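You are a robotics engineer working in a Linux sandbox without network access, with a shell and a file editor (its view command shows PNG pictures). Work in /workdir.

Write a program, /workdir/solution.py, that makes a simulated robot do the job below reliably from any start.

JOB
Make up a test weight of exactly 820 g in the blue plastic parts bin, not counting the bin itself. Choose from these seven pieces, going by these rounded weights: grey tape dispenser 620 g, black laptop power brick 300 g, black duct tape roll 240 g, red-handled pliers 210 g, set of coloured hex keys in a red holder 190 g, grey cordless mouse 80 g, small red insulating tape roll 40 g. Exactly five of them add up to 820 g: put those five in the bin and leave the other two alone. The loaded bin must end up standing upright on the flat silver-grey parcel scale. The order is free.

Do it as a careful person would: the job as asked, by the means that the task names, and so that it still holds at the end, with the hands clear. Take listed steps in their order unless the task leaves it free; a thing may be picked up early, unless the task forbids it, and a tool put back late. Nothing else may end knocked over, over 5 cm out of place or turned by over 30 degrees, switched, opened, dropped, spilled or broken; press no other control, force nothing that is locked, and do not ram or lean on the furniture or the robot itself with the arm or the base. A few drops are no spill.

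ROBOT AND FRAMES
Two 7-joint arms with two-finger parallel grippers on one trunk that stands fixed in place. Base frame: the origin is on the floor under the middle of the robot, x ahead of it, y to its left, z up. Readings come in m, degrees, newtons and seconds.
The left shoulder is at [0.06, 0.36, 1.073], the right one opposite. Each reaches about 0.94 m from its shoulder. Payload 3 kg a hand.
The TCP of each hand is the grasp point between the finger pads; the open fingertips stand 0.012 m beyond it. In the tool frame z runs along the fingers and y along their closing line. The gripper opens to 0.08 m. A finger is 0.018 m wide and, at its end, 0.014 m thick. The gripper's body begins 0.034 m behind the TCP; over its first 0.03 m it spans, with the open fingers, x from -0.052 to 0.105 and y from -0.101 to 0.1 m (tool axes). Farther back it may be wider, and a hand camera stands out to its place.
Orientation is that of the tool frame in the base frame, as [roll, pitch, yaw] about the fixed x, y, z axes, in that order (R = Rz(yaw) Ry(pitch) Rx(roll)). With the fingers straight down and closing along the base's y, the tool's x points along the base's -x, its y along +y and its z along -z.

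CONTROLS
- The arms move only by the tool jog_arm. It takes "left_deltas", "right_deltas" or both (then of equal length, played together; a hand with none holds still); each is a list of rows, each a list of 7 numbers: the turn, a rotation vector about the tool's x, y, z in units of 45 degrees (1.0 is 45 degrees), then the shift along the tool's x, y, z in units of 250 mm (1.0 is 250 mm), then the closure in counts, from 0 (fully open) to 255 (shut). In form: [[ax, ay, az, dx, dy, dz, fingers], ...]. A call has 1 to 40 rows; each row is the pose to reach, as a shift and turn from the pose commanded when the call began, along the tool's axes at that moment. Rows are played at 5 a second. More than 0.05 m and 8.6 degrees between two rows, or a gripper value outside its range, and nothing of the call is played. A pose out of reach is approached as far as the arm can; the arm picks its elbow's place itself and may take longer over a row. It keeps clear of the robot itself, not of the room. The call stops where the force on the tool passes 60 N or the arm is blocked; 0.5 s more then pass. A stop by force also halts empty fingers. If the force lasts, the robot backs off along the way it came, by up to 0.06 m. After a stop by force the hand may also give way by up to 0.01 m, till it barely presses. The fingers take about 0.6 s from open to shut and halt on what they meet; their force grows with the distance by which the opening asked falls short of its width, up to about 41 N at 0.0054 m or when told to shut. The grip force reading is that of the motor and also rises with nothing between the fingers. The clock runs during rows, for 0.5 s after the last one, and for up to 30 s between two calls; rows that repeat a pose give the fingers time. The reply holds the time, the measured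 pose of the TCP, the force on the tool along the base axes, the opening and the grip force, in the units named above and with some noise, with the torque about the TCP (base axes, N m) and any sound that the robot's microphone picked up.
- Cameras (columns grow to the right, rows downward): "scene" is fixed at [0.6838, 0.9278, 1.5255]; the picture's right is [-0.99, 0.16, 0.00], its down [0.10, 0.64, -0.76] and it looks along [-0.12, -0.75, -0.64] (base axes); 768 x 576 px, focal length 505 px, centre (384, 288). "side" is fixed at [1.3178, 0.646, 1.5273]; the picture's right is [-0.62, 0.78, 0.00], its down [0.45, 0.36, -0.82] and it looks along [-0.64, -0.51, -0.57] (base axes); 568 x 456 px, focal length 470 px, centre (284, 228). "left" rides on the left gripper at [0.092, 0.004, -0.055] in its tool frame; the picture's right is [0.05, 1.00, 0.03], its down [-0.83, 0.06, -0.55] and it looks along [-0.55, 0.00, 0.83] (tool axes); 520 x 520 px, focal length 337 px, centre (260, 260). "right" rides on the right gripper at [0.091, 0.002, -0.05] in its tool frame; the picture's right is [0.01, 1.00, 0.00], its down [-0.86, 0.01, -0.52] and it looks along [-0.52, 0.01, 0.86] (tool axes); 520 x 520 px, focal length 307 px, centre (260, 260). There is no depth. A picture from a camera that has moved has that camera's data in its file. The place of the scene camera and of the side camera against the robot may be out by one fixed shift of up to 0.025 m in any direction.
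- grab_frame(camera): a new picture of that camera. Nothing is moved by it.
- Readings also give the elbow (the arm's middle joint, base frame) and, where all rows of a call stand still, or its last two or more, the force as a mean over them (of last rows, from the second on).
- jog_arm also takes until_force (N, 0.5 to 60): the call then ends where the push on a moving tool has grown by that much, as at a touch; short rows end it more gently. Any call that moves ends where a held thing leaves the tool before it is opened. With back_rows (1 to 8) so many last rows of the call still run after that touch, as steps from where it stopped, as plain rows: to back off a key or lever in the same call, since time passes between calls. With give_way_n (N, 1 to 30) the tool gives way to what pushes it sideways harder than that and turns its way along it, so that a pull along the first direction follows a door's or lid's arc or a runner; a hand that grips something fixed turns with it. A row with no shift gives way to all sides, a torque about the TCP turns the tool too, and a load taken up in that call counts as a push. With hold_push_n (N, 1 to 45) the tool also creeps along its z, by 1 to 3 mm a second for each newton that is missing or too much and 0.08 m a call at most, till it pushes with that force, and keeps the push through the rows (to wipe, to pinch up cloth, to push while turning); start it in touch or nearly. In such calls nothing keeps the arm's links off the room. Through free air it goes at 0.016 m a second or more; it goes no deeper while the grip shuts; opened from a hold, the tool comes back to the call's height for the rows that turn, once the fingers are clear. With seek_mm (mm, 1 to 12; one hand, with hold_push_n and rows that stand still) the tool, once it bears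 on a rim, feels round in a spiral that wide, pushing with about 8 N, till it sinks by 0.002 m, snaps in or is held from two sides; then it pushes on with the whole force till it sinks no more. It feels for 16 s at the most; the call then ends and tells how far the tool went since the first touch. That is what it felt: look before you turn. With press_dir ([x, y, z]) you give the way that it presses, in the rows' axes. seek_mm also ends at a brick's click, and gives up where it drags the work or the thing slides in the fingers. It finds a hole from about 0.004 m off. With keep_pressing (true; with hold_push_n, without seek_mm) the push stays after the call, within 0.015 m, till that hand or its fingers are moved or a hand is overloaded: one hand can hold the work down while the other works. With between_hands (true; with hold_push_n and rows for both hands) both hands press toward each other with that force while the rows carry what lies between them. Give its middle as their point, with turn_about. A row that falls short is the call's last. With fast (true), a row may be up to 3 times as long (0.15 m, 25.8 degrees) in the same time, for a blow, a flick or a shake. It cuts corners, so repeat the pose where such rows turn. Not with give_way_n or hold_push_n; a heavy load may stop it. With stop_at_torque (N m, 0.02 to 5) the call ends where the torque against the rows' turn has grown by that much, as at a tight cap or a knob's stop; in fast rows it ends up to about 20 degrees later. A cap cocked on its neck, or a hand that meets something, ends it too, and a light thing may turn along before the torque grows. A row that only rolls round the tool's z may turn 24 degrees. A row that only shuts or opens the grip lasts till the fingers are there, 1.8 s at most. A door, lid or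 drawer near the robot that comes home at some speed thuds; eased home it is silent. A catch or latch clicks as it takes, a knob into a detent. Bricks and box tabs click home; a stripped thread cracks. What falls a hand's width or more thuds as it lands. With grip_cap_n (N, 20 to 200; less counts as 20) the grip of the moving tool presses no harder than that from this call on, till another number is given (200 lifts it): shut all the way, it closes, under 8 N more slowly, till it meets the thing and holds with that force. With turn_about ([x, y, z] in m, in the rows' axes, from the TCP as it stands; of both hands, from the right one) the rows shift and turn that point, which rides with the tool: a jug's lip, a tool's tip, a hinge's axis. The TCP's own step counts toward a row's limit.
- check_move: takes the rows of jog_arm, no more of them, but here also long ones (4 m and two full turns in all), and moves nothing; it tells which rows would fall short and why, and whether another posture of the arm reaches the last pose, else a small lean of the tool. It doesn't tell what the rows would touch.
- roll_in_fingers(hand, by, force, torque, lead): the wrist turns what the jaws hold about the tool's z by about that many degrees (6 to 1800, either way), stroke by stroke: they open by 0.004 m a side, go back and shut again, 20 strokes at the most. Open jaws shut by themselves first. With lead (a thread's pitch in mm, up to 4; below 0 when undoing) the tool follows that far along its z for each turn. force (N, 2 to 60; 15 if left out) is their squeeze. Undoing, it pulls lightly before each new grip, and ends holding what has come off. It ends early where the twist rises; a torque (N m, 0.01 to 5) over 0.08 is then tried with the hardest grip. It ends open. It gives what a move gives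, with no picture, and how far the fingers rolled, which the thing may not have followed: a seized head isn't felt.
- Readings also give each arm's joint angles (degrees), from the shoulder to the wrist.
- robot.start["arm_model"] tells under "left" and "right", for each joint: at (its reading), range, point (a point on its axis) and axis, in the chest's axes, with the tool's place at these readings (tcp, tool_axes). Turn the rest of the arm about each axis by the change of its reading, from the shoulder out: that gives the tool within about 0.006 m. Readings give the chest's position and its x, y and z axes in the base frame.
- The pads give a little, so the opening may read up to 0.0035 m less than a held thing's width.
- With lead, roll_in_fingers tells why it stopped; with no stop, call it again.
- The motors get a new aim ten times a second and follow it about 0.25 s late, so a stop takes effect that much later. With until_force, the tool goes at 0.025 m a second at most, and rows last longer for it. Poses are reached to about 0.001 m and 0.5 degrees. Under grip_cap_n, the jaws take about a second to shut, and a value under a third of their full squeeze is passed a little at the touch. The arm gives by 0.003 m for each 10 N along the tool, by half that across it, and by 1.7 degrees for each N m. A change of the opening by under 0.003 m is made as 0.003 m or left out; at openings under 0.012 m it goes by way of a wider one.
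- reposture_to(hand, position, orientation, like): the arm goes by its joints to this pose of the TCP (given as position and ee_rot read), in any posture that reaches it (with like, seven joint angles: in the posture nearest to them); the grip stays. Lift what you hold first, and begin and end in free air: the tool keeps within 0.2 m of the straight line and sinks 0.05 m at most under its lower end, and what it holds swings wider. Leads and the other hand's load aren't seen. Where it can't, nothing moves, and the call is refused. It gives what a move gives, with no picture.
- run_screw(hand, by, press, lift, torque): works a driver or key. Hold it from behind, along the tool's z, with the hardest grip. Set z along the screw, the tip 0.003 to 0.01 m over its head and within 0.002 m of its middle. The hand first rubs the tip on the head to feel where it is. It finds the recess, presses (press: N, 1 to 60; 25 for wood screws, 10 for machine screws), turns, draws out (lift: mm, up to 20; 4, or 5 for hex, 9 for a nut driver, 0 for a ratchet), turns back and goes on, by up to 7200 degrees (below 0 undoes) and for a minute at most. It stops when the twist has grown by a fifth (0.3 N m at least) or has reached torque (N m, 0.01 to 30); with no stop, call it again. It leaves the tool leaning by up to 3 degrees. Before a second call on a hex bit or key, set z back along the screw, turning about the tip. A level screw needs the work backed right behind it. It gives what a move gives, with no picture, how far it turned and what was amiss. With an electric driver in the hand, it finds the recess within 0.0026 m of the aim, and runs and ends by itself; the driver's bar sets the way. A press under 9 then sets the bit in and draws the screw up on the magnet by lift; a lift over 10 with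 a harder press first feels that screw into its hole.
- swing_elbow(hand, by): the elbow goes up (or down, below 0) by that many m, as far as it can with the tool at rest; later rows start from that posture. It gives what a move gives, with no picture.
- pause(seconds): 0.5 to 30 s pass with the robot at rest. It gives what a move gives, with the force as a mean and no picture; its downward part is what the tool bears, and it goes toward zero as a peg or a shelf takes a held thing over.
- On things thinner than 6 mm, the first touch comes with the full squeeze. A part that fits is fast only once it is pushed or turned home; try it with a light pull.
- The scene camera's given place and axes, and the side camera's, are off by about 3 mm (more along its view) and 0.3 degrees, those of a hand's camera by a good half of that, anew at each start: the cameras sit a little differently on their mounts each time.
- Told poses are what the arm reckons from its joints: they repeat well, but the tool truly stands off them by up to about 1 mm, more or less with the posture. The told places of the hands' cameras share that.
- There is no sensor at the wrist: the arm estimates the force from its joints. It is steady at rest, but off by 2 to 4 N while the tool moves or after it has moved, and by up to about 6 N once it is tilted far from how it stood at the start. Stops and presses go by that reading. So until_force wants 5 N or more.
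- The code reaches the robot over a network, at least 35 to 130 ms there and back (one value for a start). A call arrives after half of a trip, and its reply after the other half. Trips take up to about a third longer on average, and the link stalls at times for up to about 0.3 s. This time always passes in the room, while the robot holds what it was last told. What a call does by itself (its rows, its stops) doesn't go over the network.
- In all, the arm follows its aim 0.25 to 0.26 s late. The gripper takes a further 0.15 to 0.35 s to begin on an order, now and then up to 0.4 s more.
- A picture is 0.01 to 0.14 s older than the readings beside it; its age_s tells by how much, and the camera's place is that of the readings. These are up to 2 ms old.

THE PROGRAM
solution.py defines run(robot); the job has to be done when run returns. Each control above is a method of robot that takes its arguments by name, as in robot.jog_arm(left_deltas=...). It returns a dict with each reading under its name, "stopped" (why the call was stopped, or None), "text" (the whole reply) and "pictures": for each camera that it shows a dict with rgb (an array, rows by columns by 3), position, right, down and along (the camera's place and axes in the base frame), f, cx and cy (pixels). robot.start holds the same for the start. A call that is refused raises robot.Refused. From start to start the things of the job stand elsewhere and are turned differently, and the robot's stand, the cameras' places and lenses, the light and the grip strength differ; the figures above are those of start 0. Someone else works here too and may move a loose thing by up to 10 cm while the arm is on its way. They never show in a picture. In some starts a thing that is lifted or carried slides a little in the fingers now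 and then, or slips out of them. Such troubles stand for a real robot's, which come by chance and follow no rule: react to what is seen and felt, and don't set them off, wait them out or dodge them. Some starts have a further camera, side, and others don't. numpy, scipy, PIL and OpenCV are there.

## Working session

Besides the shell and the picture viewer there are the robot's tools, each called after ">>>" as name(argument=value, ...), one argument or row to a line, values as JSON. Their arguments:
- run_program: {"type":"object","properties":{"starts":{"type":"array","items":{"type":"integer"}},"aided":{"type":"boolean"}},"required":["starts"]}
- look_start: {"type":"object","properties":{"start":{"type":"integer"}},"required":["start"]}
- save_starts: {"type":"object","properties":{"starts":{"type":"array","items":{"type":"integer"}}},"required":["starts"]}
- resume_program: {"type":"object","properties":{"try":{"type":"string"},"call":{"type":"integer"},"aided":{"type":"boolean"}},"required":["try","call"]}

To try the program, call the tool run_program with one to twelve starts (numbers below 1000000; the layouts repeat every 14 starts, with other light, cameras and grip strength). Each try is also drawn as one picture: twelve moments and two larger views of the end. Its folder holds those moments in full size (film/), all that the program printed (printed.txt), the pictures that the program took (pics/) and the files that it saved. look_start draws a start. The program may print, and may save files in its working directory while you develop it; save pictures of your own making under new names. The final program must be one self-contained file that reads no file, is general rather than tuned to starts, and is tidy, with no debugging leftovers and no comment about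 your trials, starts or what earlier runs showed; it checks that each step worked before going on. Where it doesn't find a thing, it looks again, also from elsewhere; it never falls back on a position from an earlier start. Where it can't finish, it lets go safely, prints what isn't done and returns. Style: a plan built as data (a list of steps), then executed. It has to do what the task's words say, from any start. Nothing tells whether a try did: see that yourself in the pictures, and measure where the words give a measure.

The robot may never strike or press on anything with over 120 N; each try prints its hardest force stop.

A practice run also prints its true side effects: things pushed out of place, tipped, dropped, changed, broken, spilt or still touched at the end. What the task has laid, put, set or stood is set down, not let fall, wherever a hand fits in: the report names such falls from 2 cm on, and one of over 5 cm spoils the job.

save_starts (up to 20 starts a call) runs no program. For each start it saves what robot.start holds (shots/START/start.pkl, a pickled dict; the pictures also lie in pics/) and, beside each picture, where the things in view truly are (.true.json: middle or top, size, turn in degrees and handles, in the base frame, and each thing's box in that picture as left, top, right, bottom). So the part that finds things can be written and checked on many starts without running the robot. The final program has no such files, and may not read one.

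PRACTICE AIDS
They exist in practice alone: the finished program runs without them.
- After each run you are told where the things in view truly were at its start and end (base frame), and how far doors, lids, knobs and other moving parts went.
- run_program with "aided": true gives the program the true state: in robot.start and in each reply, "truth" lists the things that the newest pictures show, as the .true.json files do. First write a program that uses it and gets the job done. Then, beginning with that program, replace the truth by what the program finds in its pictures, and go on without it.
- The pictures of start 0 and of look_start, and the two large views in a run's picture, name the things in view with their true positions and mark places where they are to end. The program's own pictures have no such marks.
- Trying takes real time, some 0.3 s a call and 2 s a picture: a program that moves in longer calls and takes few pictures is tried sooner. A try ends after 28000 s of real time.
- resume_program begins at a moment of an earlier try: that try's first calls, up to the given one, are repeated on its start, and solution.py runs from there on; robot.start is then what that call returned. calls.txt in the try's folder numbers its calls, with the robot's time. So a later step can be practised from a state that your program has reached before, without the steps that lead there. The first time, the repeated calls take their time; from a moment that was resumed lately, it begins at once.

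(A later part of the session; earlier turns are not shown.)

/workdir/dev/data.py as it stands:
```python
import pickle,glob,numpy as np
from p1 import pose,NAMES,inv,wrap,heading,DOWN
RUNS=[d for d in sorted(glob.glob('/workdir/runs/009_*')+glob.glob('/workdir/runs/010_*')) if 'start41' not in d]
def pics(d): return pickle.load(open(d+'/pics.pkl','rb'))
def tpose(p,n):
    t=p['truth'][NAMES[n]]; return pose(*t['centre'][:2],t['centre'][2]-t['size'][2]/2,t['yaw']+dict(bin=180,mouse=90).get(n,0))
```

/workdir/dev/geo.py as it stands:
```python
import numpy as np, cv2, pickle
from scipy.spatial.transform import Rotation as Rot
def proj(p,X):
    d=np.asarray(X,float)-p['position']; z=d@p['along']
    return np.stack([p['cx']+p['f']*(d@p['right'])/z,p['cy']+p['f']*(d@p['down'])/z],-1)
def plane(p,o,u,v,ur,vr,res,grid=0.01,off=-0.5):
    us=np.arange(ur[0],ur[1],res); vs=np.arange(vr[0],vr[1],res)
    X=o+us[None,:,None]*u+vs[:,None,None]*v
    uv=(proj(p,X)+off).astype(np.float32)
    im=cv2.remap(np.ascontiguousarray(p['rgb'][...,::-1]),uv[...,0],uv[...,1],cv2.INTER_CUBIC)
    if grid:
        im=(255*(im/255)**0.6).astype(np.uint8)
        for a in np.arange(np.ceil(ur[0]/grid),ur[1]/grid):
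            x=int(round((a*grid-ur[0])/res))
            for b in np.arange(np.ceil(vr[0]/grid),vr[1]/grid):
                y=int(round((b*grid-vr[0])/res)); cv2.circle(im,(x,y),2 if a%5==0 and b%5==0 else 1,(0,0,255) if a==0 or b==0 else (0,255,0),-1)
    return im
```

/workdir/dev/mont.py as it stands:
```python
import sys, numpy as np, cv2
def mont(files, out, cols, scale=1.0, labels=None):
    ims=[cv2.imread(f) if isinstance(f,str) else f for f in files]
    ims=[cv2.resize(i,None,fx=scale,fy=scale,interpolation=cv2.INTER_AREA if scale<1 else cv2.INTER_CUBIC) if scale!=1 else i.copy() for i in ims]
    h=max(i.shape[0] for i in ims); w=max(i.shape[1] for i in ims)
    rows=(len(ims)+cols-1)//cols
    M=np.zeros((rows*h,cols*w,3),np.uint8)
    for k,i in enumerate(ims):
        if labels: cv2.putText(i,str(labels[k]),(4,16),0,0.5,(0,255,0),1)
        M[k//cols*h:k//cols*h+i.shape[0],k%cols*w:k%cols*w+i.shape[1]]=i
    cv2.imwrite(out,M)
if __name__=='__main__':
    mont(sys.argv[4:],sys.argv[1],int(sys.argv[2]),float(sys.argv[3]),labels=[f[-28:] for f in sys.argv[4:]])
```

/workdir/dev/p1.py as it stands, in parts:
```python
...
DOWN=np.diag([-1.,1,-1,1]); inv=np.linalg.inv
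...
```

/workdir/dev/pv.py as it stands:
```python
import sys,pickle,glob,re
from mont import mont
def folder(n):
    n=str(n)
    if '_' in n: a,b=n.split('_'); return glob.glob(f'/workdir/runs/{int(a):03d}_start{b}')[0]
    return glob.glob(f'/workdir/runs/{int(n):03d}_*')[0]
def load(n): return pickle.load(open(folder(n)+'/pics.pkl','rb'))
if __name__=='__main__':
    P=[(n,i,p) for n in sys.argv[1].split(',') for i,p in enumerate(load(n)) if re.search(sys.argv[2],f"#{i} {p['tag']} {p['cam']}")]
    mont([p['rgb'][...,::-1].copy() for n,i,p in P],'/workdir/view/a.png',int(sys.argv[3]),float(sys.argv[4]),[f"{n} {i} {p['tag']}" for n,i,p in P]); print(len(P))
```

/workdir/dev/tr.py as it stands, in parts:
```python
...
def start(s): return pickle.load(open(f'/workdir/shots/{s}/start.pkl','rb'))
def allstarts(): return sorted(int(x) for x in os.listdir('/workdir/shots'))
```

View /workdir/view/a.png

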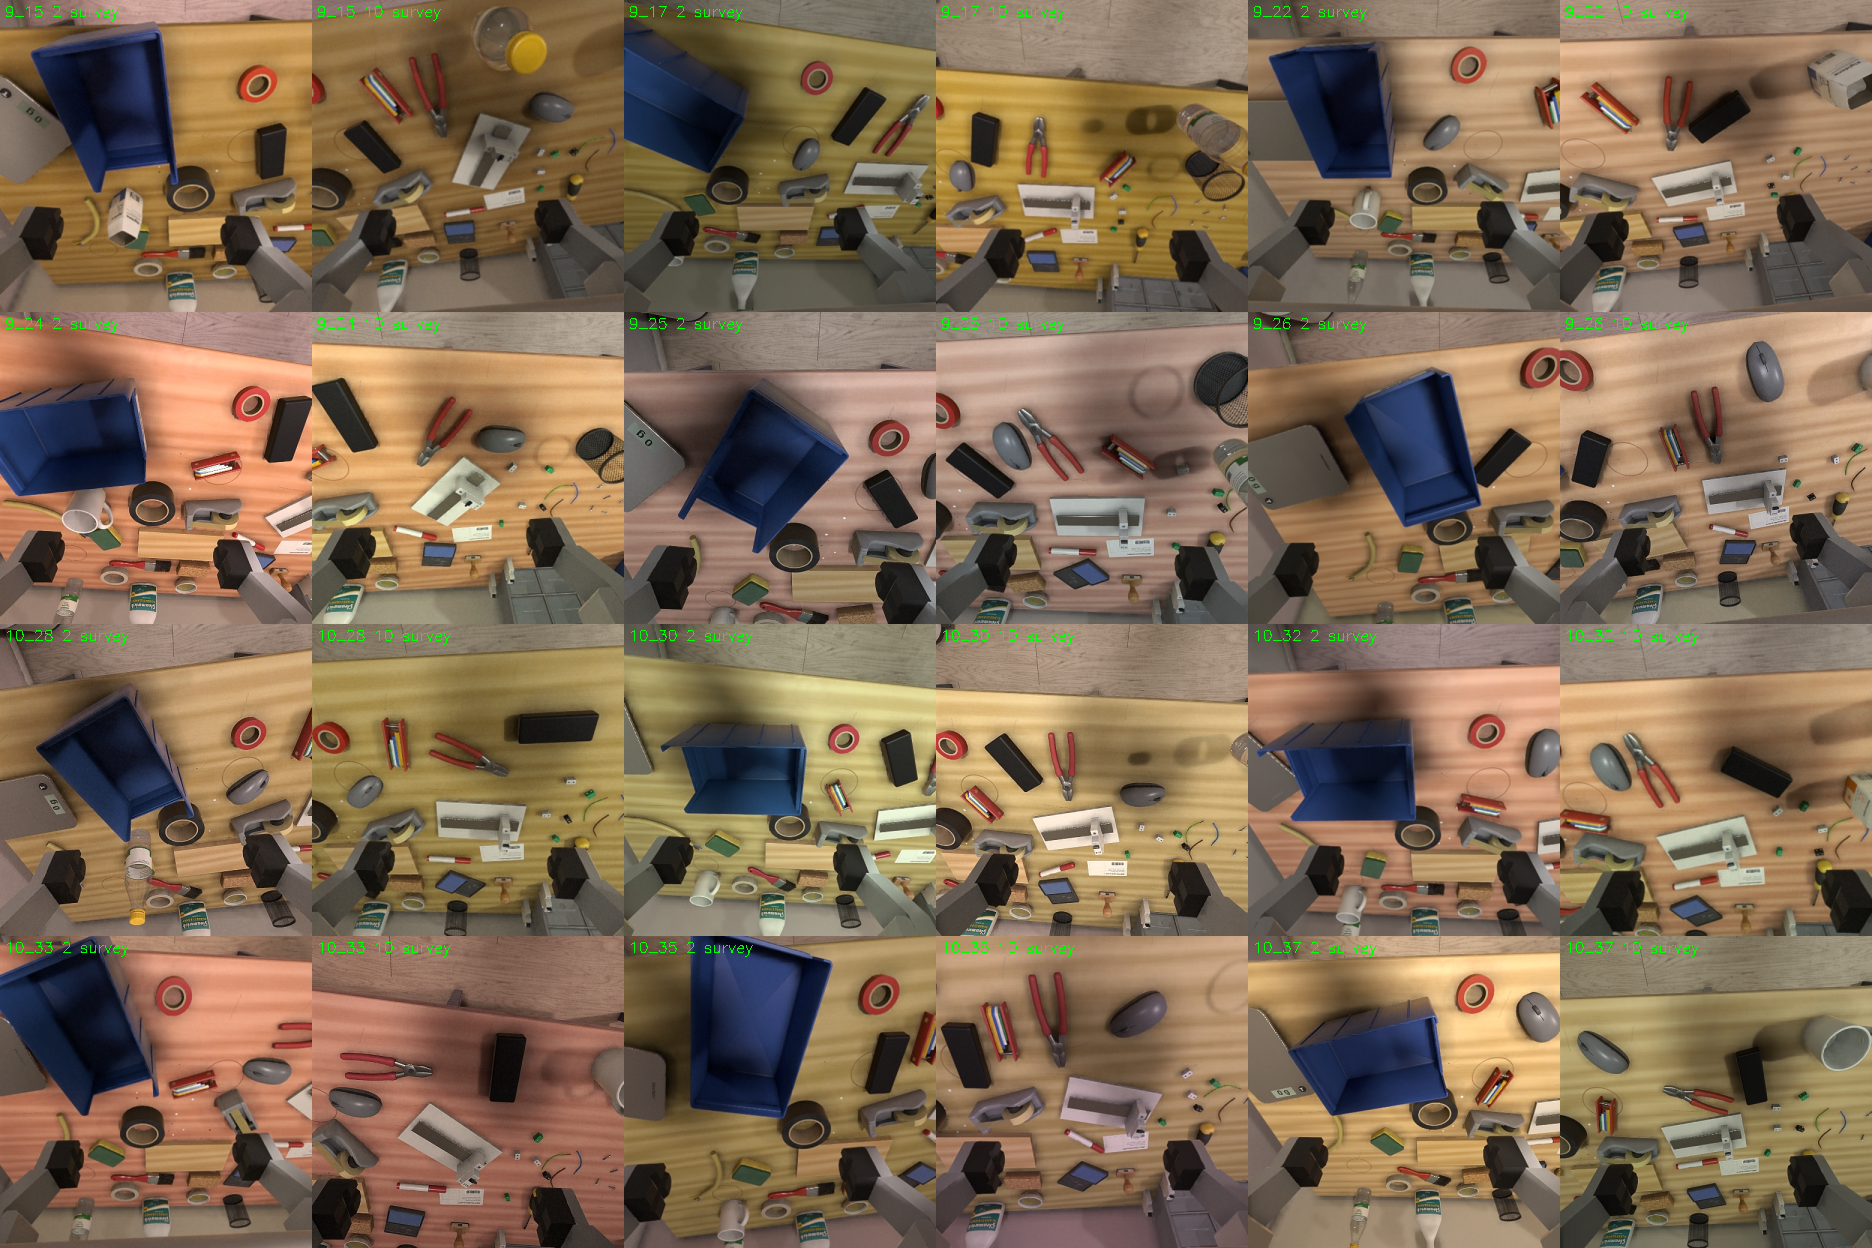

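```bash
cd /workdir/dev; python3 pv.py 7 'grip|over|down .* right|after' 5 0.6; cp ../view/a.png ../view/b.png; cat > c2.py <<'EOF'
from data import *
from geo import *
from mont import mont
ims=[]
for n,z,ur,vr in (('pliers',.008,(-.1,.1),(-.04,.04)),('keys',.026,(-.07,.07),(-.04,.04)),('mouse',.012,(-.07,.07),(-.04,.04))):
  for d in RUNS[0:6:2]:
    for p in pics(d):
        if p['tag']=='near '+n:
            T=tpose(p,n); ims.append(plane(p,T[:3,3]+[0,0,z],T[:3,0],T[:3,1],ur,vr,.00033))
mont(ims,'/workdir/view/a.png',3)
EOF
python3 c2.py
```

```text
16
```

View /workdir/view/a.png

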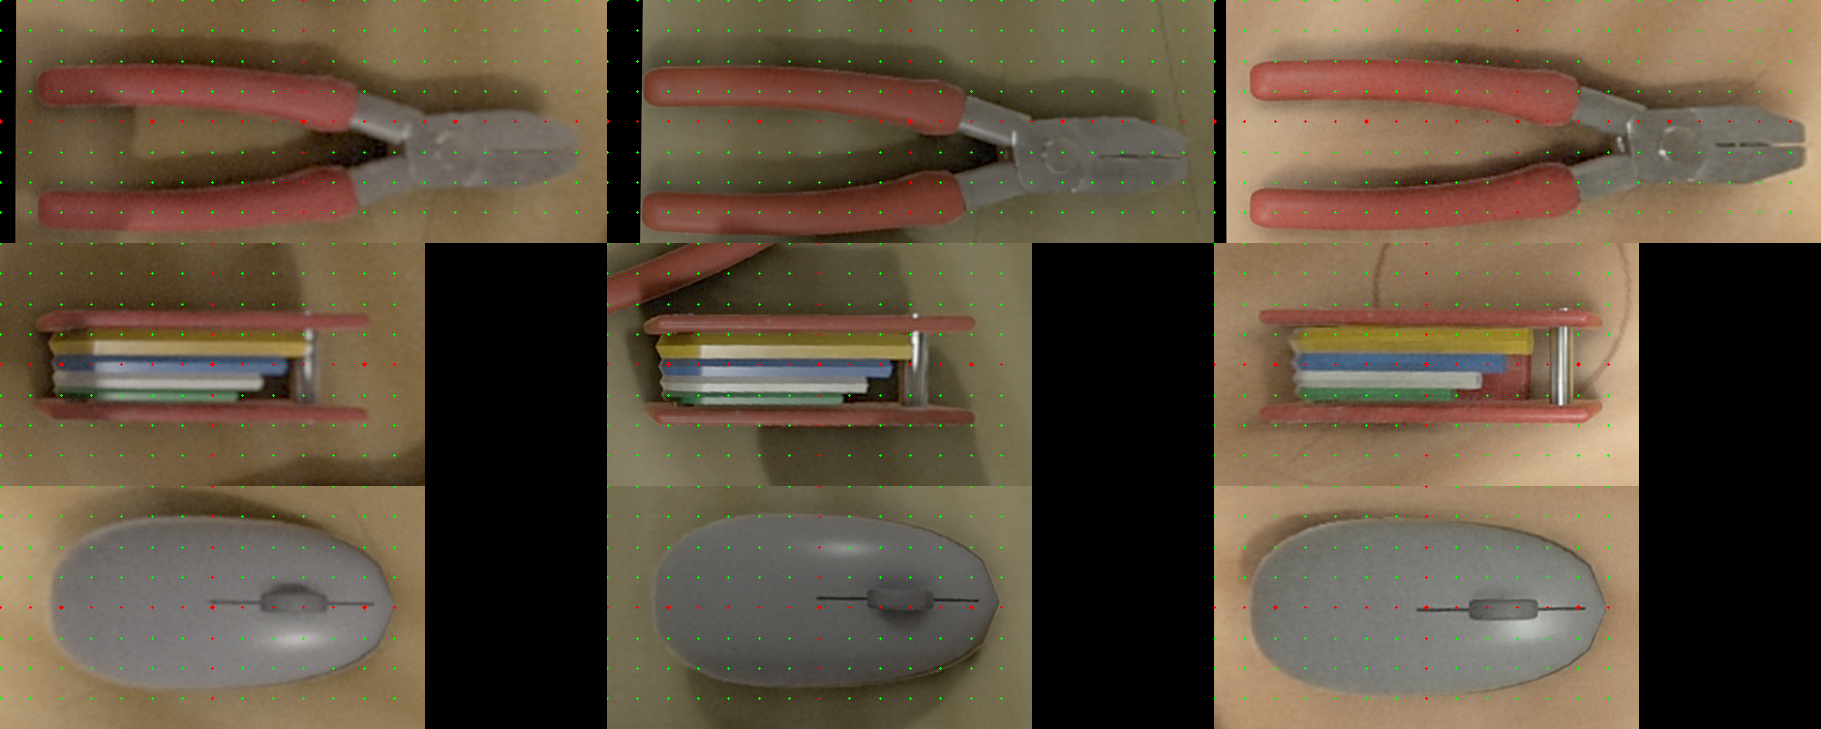

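View /workdir/view/b.png

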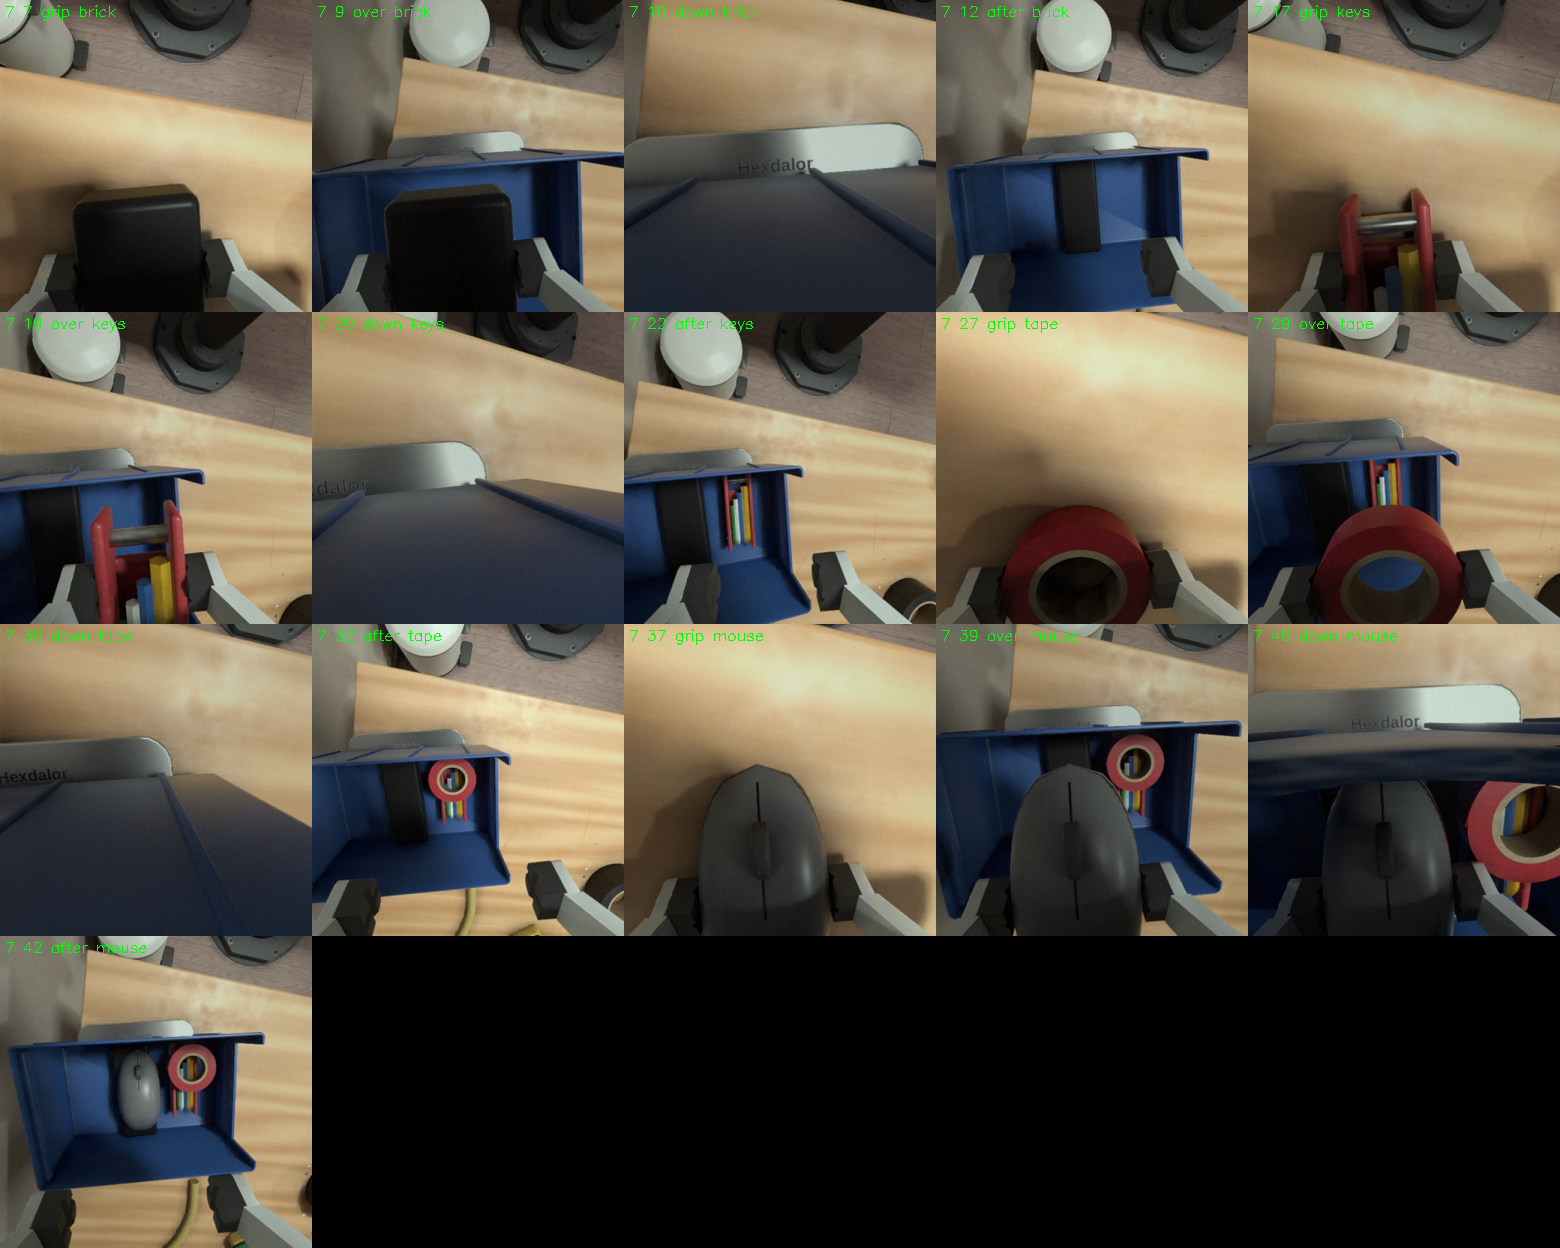

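```bash
cd /workdir/dev; cat > c3.py <<'EOF'
from data import *
from geo import proj
import cv2,tr
from scipy import ndimage as ndi
from scipy.spatial.transform import Rotation as Rot
C=[]
for s in tr.allstarts():
    S=tr.start(s)
    for h in('left','right'):
        R=Rot.from_euler('xyz',S[h+'_ee_rot'],degrees=True).as_matrix(); p=S['pictures'][h]
        C.append([*R.T@(np.array(p['position'])-S[h+'_position']),*R.T@p['along'],*R.T@p['right'],p['f'],p['cx'],p['cy'],*p['rgb'].shape[:2]])
C=np.array(C); np.set_printoptions(precision=3,suppress=True,linewidth=200); print(C.min(0),C.mean(0),C.max(0),sep='\n')
def f(c):
    c=np.log(np.asarray(c,float)+2); return np.stack([c[...,0]-c[...,1],c[...,2]-c[...,1],c[...,1]],-1)
for d in RUNS[4:6]:
    for p in pics(d):
        sm=f(cv2.GaussianBlur(p['rgb'].astype(np.float32),(0,0),1))
        X=np.array([[.009,s*y,z,1] for s in(-1,1) for y in (.05,.053,.056) for z in (-.012,-.015,-.018)])@p['tool'].T
        uv=proj(p,X[:,:3]).astype(int); ok=(uv>=0).all(1)&(uv<520).all(1); n=np.median(sm[uv[ok,1],uv[ok,0]],0)
        X=np.array([[x,s*.04,z,1] for s in(-1,1) for x in (-.005,0,.005) for z in (-.005,0,.005)])@p['tool'].T
        uv=proj(p,X[:,:3]).astype(int); ok=(uv>=0).all(1)&(uv<520).all(1); n2=np.median(sm[uv[ok,1],uv[ok,0]],0)
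        c=sm[::2,::2].reshape(-1,3); c=c[(c[:,0]-c[:,1]>n2[0]-n2[1]+.15)]
        H,a,b=np.histogram2d(c[:,0],c[:,1],[np.arange(-.3,.8,.01),np.arange(-1.5,.3,.01)]); i,j=np.unravel_index(ndi.gaussian_filter(H,3).argmax(),H.shape)
        print(p['cam'][0],p['tag'][:10].ljust(10),n,n2,'wood %.2f %.2f'%(a[i],b[j]),'mean',p['rgb'].mean().round())
EOF
python3 c3.py
```

```text
[  0.081  -0.006  -0.055  -0.63   -0.049   0.776  -0.078   0.993  -0.091 298.7   260.    260.    520.    520.   ]
[  0.089  -0.001  -0.052  -0.563   0.015   0.824   0.015   0.998  -0.008 334.728 260.    260.    520.    520.   ]
[  0.094   0.006  -0.048  -0.496   0.071   0.866   0.117   1.      0.076 377.9   260.    260.    520.    520.   ]
l start      [ 0.029 -0.147  4.511] [ 0.149 -0.304  3.694] wood 0.27 -0.42 mean 131.0
r start      [ 0.134 -0.059  4.739] [ 0.202 -0.158  3.555] wood 0.41 -0.32 mean 126.0
r survey     [ 0.135 -0.053  4.845] [ 0.229 -0.16   3.598] wood 0.40 -0.31 mean 120.0
r survey     [ 0.113 -0.037  5.233] [ 0.191 -0.09   3.707] wood 0.42 -0.32 mean 111.0
r survey     [ 0.134 -0.067  4.85 ] [ 0.189 -0.117  3.725] wood 0.41 -0.32 mean 130.0
r survey     [ 0.142 -0.061  4.899] [ 0.228 -0.144  3.653] wood 0.42 -0.32 mean 132.0
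r near scale [ 0.156 -0.089  4.658] [ 0.197 -0.122  3.536] wood 0.36 -0.24 mean 110.0
r near bin   [ 0.138 -0.057  4.732] [ 0.222 -0.148  3.583] wood 0.42 -0.32 mean 121.0
l survey     [ 0.03  -0.15   4.445] [ 0.135 -0.311  3.594] wood 0.26 -0.42 mean 120.0
l survey     [-0.026 -0.097  4.961] [ 0.14  -0.269  3.691] wood 0.27 -0.41 mean 129.0
l survey     [ 0.018 -0.137  4.541] [ 0.148 -0.271  3.716] wood 0.26 -0.41 mean 130.0
l survey     [ 0.031 -0.184  4.523] [ 0.153 -0.309  3.633] wood 0.27 -0.41 mean 109.0
l survey     [ 0.023 -0.139  4.577] [ 0.138 -0.286  3.644] wood 0.27 -0.42 mean 126.0
l near tape  [-0.012 -0.113  4.833] [ 0.126 -0.266  3.562] wood 0.29 -0.43 mean 89.0
l near keys  [-0.01  -0.119  4.803] [ 0.126 -0.238  3.394] wood 0.28 -0.42 mean 97.0
l near mouse [-0.012 -0.103  4.98 ] [ 0.181 -0.37   3.491] wood 0.31 -0.44 mean 108.0
l near brick [ 0.046 -0.178  4.494] [ 0.155 -0.307  3.605] wood 0.28 -0.41 mean 106.0
l near plier [-0.011 -0.113  5.007] [ 0.141 -0.307  3.845] wood 0.29 -0.43 mean 102.0
l start      [ 0.    -0.04   4.367] [ 0.074 -0.103  3.333] wood 0.22 -0.13 mean 114.0
r start      [ 0.046 -0.078  4.306] [ 0.08  -0.112  3.496] wood 0.24 -0.12 mean 98.0
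r survey     [ 0.038 -0.064  4.339] [ 0.111 -0.121  3.42 ] wood 0.26 -0.13 mean 97.0
r survey     [-0.001 -0.014  4.656] [ 0.057 -0.039  3.533] wood 0.23 -0.11 mean 104.0
r survey     [ 0.058 -0.057  4.236] [ 0.058 -0.086  3.393] wood 0.22 -0.12 mean 93.0
r survey     [-0.024 -0.002  4.516] [ 0.07  -0.093  3.313] wood 0.24 -0.11 mean 101.0
r near scale [ 0.016 -0.013  4.431] [ 0.086 -0.093  3.485] wood 0.24 -0.12 mean 99.0
r near bin   [ 0.018 -0.043  4.5  ] [ 0.094 -0.101  3.383] wood 0.25 -0.12 mean 84.0
l survey     [-0.006 -0.035  4.328] [ 0.058 -0.097  3.411] wood 0.21 -0.12 mean 130.0
l survey     [-0.046 -0.002  4.859] [ 0.07  -0.057  3.631] wood 0.20 -0.12 mean 117.0
l survey     [ 0.004 -0.051  4.192] [ 0.092 -0.111  3.177] wood 0.23 -0.13 mean 112.0
l survey     [ 0.004 -0.064  4.429] [ 0.043 -0.093  3.666] wood 0.20 -0.12 mean 118.0
l survey     [ 0.014 -0.04   4.337] [ 0.071 -0.09   3.324] wood 0.21 -0.13 mean 106.0
l near tape  [-0.019 -0.03   4.656] [ 0.027 -0.061  3.457] wood 0.20 -0.11 mean 82.0
l near keys  [-0.013 -0.039  4.749] [ 0.052 -0.071  3.658] wood 0.20 -0.11 mean 103.0
l near mouse [ 0.041 -0.097  4.392] [ 0.066 -0.145  3.251] wood 0.25 -0.14 mean 96.0
l near brick [ 0.005 -0.065  4.576] [ 0.034 -0.048  3.483] wood 0.19 -0.11 mean 87.0
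l near plier [ 0.026 -0.072  4.418] [ 0.088 -0.123  3.426] wood 0.24 -0.13 mean 101.0
```

```bash
cd /workdir/dev; cat > v1.py <<'EOF'
import numpy as np, cv2, itertools
from scipy import ndimage as ndi
from p1 import pose,inv,DOWN,up,wrap,heading
def apply(T,P): return P@T[:3,:3].T+T[:3,3]
def box(x,y,z): return np.array(list(itertools.product(x,y,z)),float)
def ramp(v,a,b): return np.clip((v-a)/(b-a),0,1)
def fingers(gap):
    h=gap/2
    one=[box((-.0095,.0095),(h,h+.015),(-.012,.0125)),np.vstack([box((-.011,.011),(h+.002,h+.017),(-.006,)),box((-.012,.012),(h+.012,h+.03),(-.02,)),box((-.012,.012),(h+.012,h+.03),(-.04,))])]
    return [p*[1,s,1] for p in one for s in(1,-1)]
class View:
    def __init__(s,p,tool,gap):
        s.eye=np.array(p['position']); s.axes=np.array([p['right'],p['down'],p['along']]); s.f=p['f']; s.c=np.array([p['cx'],p['cy']])-.5
        s.rgb=p['rgb']; s.tool=tool; s.gap=gap
    def project(s,X):
        d=(X-s.eye)@s.axes.T
        return s.c+s.f*d[...,:2]/np.maximum(d[...,2:],.005)
if __name__=='__main__':
    from pv import load; from mont import mont
    ims=[]
    for p in [load(7)[i] for i in (7,17,27,12)]+[load('9_24')[9],load('10_33')[3]]:
        v=View(p,p['tool'],p['gap']); im=(255*(p['rgb'][...,::-1]/255)**.6).astype(np.uint8).copy()
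        for P in fingers(v.gap): cv2.polylines(im,[cv2.convexHull(v.project(apply(v.tool,P)).round().astype(np.int32))],True,(0,255,0))
        ims.append(im[200:])
    mont(ims,'/workdir/view/a.png',3,1.2)
EOF
python3 v1.py
```

```text
(no output)
```

View /workdir/view/a.png

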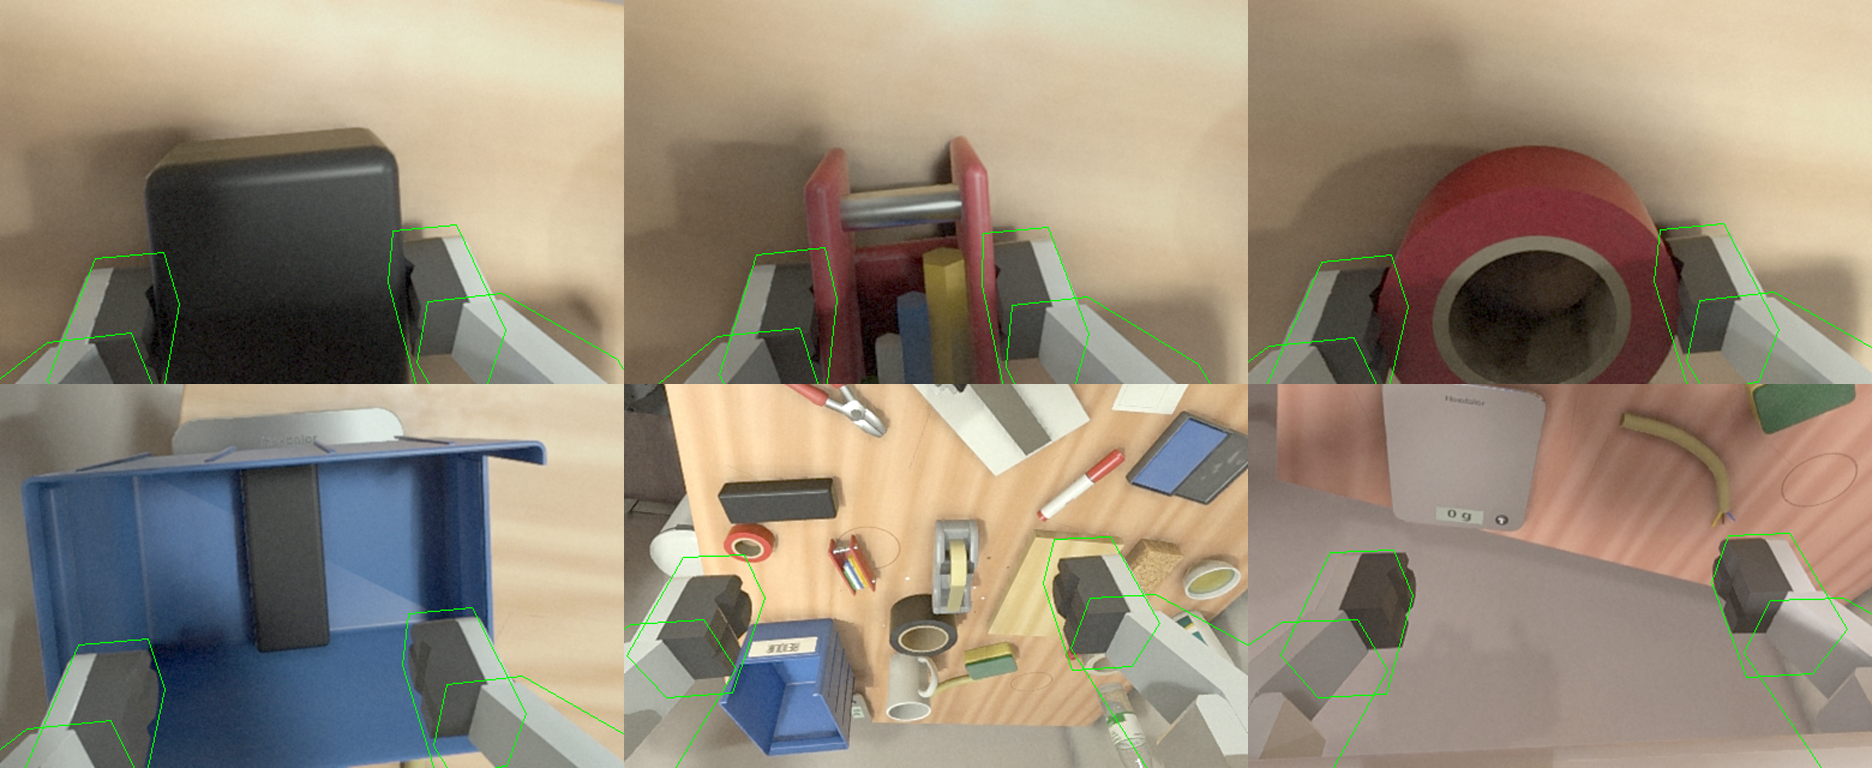

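```bash
cd /workdir/dev; cat > vis.py <<'EOF'
import itertools

import cv2
import numpy as np
from scipy import ndimage
from scipy.spatial.transform import Rotation

inv = np.linalg.inv


# ---------------------------------------------------------------- geometry

def pose(x=0.0, y=0.0, z=0.0, yaw=0.0, roll=0.0, pitch=0.0):
    """A 4 x 4 pose from a position (m) and three angles (degrees)."""
    frame = np.eye(4)
    frame[:3, :3] = Rotation.from_euler("ZXY", [yaw, roll, pitch], degrees=True).as_matrix()
    frame[:3, 3] = x, y, z
    return frame


DOWN = np.diag([-1.0, 1.0, -1.0, 1.0])


def up(frame, height):
    return pose(z=height) @ frame


def apply(frame, points):
    return points @ frame[:3, :3].T + frame[:3, 3]


def wrap(angle):
    return (angle + 180) % 360 - 180


def heading(frame):
    return np.degrees(np.arctan2(frame[1, 0] - frame[0, 1], frame[0, 0] + frame[1, 1]))


def ramp(value, zero, one):
    return np.clip((value - zero) / (one - zero), 0, 1)


def box(xs, ys, zs):
    return np.array(list(itertools.product(xs, ys, zs)), float)


def rounded(half_x, half_y, radius, zs):
    """Corner points of an upright prism over a rectangle with round corners."""
    angle = np.radians(np.arange(7.5, 360, 15))
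    way = np.c_[np.cos(angle), np.sin(angle)]
    outline = radius * way + np.sign(way) * [half_x - radius, half_y - radius]
    return np.array([[x, y, z] for x, y in outline for z in zs])


def both_sides(points):
    return [points, points * [1, -1, 1]]


def handle(a, b):
    return np.vstack([part for x, y, r in (a, b) for part in (box([x], (y - r, y + r), (.005, .011)), box([x], (y - r / 2, y + r / 2), (.002, .014)))])


HANDLE = [(-.087, .0205, .006), (-.05, .0208, .0065), (-.02, .0185, .0072), (.007, .015, .0085), (.017, .0125, .0065)]

SHAPES = {
    "brick": [("black", np.vstack([rounded(.0675, .026, .005, (.003, .025)), rounded(.065, .0235, .004, (0, .028))]))],
    "mouse": [("grey", np.vstack([rounded(.056, .012, .012, (.002, .012)), rounded(.051, .029, .029, (.002, .012)),
                                  rounded(.042, .022, .022, [.024]), rounded(.022, .01, .01, [.034])]))],
    "tape": [("red", rounded(.031, .031, .031, (0, .019))), (None, rounded(.019, .019, .019, [.019]))],
    "keys": [("red", plate) for plate in both_sides(np.vstack([box((-.0525, .0525), (.013, .018), (.004, .024)), box((-.049, .049), (.013, .018), (0, .028))]))]
            + [("motley", box((-.036, .036), (-.012, .012), [.024]))],
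    "pliers": [("grey", np.vstack([box([x], (-y, y), (.004, .012)) for x, y in ((.033, .011), (.07, .0125), (.088, .006))]))]
              + [("red", part) for a, b in zip(HANDLE, HANDLE[1:]) for part in both_sides(handle(a, b))],
    "scale": [("silver", rounded(.085, .11, .015, (.004, .018)))],
    "bin": [("blue", rounded(.075, .1175, .006, (0, .066))), ("blue", box((-.072, .072), (-.1175, -.107), (0, .125))),
            ("blue", box((-.075, -.072), (-.115, .1175), (0, .125))), ("blue", box((.072, .075), (-.115, .1175), (0, .125)))],
}


def finger_parts(gap):
    inner = gap / 2
    tip = box((-.011, .011), (inner - .001, inner + .016), (-.012, .013))
    link = np.vstack([box((-.012, .012), (inner, inner + .017), [-.004]),
                      box((-.012, .012), (inner + .008, inner + .03), (-.02, -.04))])
    return both_sides(tip) + both_sides(link)


# ------------------------------------------------------------------ seeing

class View:
    def __init__(self, picture, tool, gap):
        self.eye = np.array(picture["position"])
        self.axes = np.array([picture[axis] for axis in ("right", "down", "along")])
        self.focal = picture["f"]
        self.centre = np.array([picture["cx"], picture["cy"]]) - .5
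        self.tool, self.gap = tool, gap
        log = np.log(cv2.GaussianBlur(np.float32(picture["rgb"]), (0, 0), .8) + 2)
        self.chroma = log[..., [0, 2]] - log[..., [1]]
        self.light = log[..., 1]
        self.open = np.ones(self.light.shape, np.float32)
        for part in finger_parts(gap) + [box((-.02, .021), (-.1, .1), (-.033, -.05))]:
            cv2.fillConvexPoly(self.open, cv2.convexHull(np.int32(self.project(apply(tool, part)))), 0)

    def project(self, points):
        ray = (points - self.eye) @ self.axes.T
        return self.centre + self.focal * ray[..., :2] / np.maximum(ray[..., 2:], .005)

    def sample(self, image, points):
        pixels = np.float32(self.project(points))
        return cv2.remap(image, pixels[..., 0], pixels[..., 1], cv2.INTER_LINEAR)

    def classify(self, neutral, wood):
        u, v = np.moveaxis(self.chroma - np.float32(neutral), -1, 0)
        wu, wv = map(float, wood - neutral)
        size = float(np.hypot(wu, wv))
        along, across = (u * wu + v * wv) / size ** 2, abs(u * wv - v * wu) / size
        red = ramp(u + .35 * v, wu + .35 * wv + .15, wu + .35 * wv + .45)
        blue = ramp(v - u, .1, .4)
        woody = ramp(along, .3, .7) * ramp(across - .12 * along, .25, .1) * (1 - red)
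        light = self.light - float(np.percentile(self.light[self.open > 0], 70))
        dark = ramp(light, -.7, -1.3)
        plain = ramp(along, .75, .3) * ramp(across, .35, .2) * (1 - red) * ramp(v - u, .5, .25)
        self.wood = woody
        self.maps = dict(red=red, blue=np.maximum(blue, .5 * (1 - woody)), black=np.maximum(plain * ramp(light, -.1, -.6), dark * ramp(along, 1.1, .7) * (1 - red) * (1 - blue)),
                         grey=plain * (1 - .4 * dark), silver=plain * (1 - .6 * dark), motley=1 - .7 * np.maximum(woody, red), wood=woody)
        self.cache = {}

    def contrast(self, colour):
        if colour not in self.cache:
            evidence = (2 * self.maps[colour] - 1) * self.open
            around = cv2.GaussianBlur(evidence, (0, 0), 7) / (cv2.GaussianBlur(self.open, (0, 0), 7) + 1e-3)
            self.cache[colour] = evidence - .7 * around * self.open
        return self.cache[colour]

    def paint(self, shape, frame, border=1):
        outlines = [self.project(apply(frame, points)) for _, points in shape]
        corners = np.vstack(outlines)
        size = self.open.shape[::-1]
        low = np.clip(corners.min(0) - border, 0, size).astype(int)
        high = np.clip(corners.max(0) + border + 1, 0, size).astype(int)
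        labels = np.zeros((high - low)[::-1], np.uint8)
        colours = [None] + sorted({colour for colour, _ in shape if colour})
        if labels.size:
            for (colour, _), outline in zip(shape, outlines):
                cv2.fillConvexPoly(labels, cv2.convexHull(np.int32(16 * (outline - low))), colours.index(colour), shift=4)
        return np.s_[low[1]:high[1], low[0]:high[0]], {colour: labels == k for k, colour in enumerate(colours) if k}

    def score(self, shape, frame):
        window, masks = self.paint(shape, frame)
        return sum(self.contrast(colour)[window][mask].sum() for colour, mask in masks.items())


def palette(views):
    links = [view.sample(view.chroma, apply(view.tool, np.array(both_sides(box([.008], view.gap / 2 + np.array([.01, .013, .016]), (-.012, -.015, -.018)))))) for view in views]
    neutral = np.median(np.reshape(links, (-1, 2)), axis=0)
    top = box(np.arange(.58, 1., .005), np.arange(-.5, .7, .005), [.78]).reshape(84, -1, 3)
    seen = np.vstack([view.sample(view.chroma, top)[view.sample(view.open, top) == 1] for view in views]) - neutral
    seen = seen[seen[:, 0] - seen[:, 1] > .16]
    count, us, vs = np.histogram2d(*seen.T, [np.arange(-.3, .8, .01), np.arange(-2, .3, .01)])
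    i, j = np.unravel_index(ndimage.gaussian_filter(count, 4).argmax(), count.shape)
    return neutral, neutral + [us[i], vs[j]]


def climb(score, steps, rounds):
    """Pattern search from zero for the values with the highest score."""
    values = np.zeros(len(steps))
    best = score(values)
    for size in .5 ** np.arange(rounds):
        for _ in range(12):
            before = best
            for step in size * np.diag(steps):
                for trial in (values + step, values - step):
                    result = score(trial)
                    if result > best:
                        best, values = result, trial
                        break
            if best == before:
                break
    return values


def refine(shape, frame, views, rounds=5):
    reach = max(abs(points[:, :2]).max() for _, points in shape)
    def moved(v):
        return frame @ pose(v[0], v[1], 0, v[2])
    return moved(climb(lambda v: sum(view.score(shape, moved(v)) for view in views), (.004, .004, .25 / reach), rounds))
EOF
cat > t1.py <<'EOF'
import sys,time
from data import *
from vis import *
from mont import mont
def views(d):
    P=pics(d); V=[View(p,p['tool'],p['gap']) for p in P]
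    for v,p in zip(V,P): v.p=p
    for cam in('left','right'):
        pal=palette([v for v in V if v.p['cam']==cam and v.p['tag'] in('start','survey')])
        for v in V:
            if v.p['cam']==cam: v.classify(*pal); v.pal=pal
    return V
def cls(v):
    m=v.maps; c=lambda k,col:m[k][...,None]*np.array(col)
    return np.uint8(np.clip(c('red',(0,0,255))+ramp(m['blue'],.5,1)[...,None]*[255,0,0]+c('wood',(0,110,110))+c('grey',(120,120,120))+c('black',(100,-100,100)),0,255)*v.open[...,None])
if __name__=='__main__':
    ims=[]
    for k,I in [(5,(2,4,10,15,16)),(4,(2,6,10,14,17)),(10,(2,3,10,14,16))]:
        V=views(RUNS[k]); print(RUNS[k],V[0].pal,V[1].pal)
        ims+=[V[i].p['rgb'][...,::-1] for i in I]+[cls(V[i]) for i in I]
    mont(ims,'/workdir/view/a.png',5,.6)
EOF
python3 t1.py
```

```text
/workdir/runs/009_start25 (array([ 0.        , -0.01294274], dtype=float32), array([ 0.19      , -0.12294274])) (array([0., 0.], dtype=float32), array([ 0.22, -0.11]))
/workdir/runs/009_start24 (array([ 0.01891957, -0.13549396], dtype=float32), array([ 0.26891957, -0.41549396])) (array([ 0.12059639, -0.04485589], dtype=float32), array([ 0.41059639, -0.32485589]))
/workdir/runs/010_start33 (array([0., 0.], dtype=float32), array([ 0.4 , -0.18])) (array([ 0.10156079, -0.10290432], dtype=float32), array([ 0.41156079, -0.25290432]))
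```

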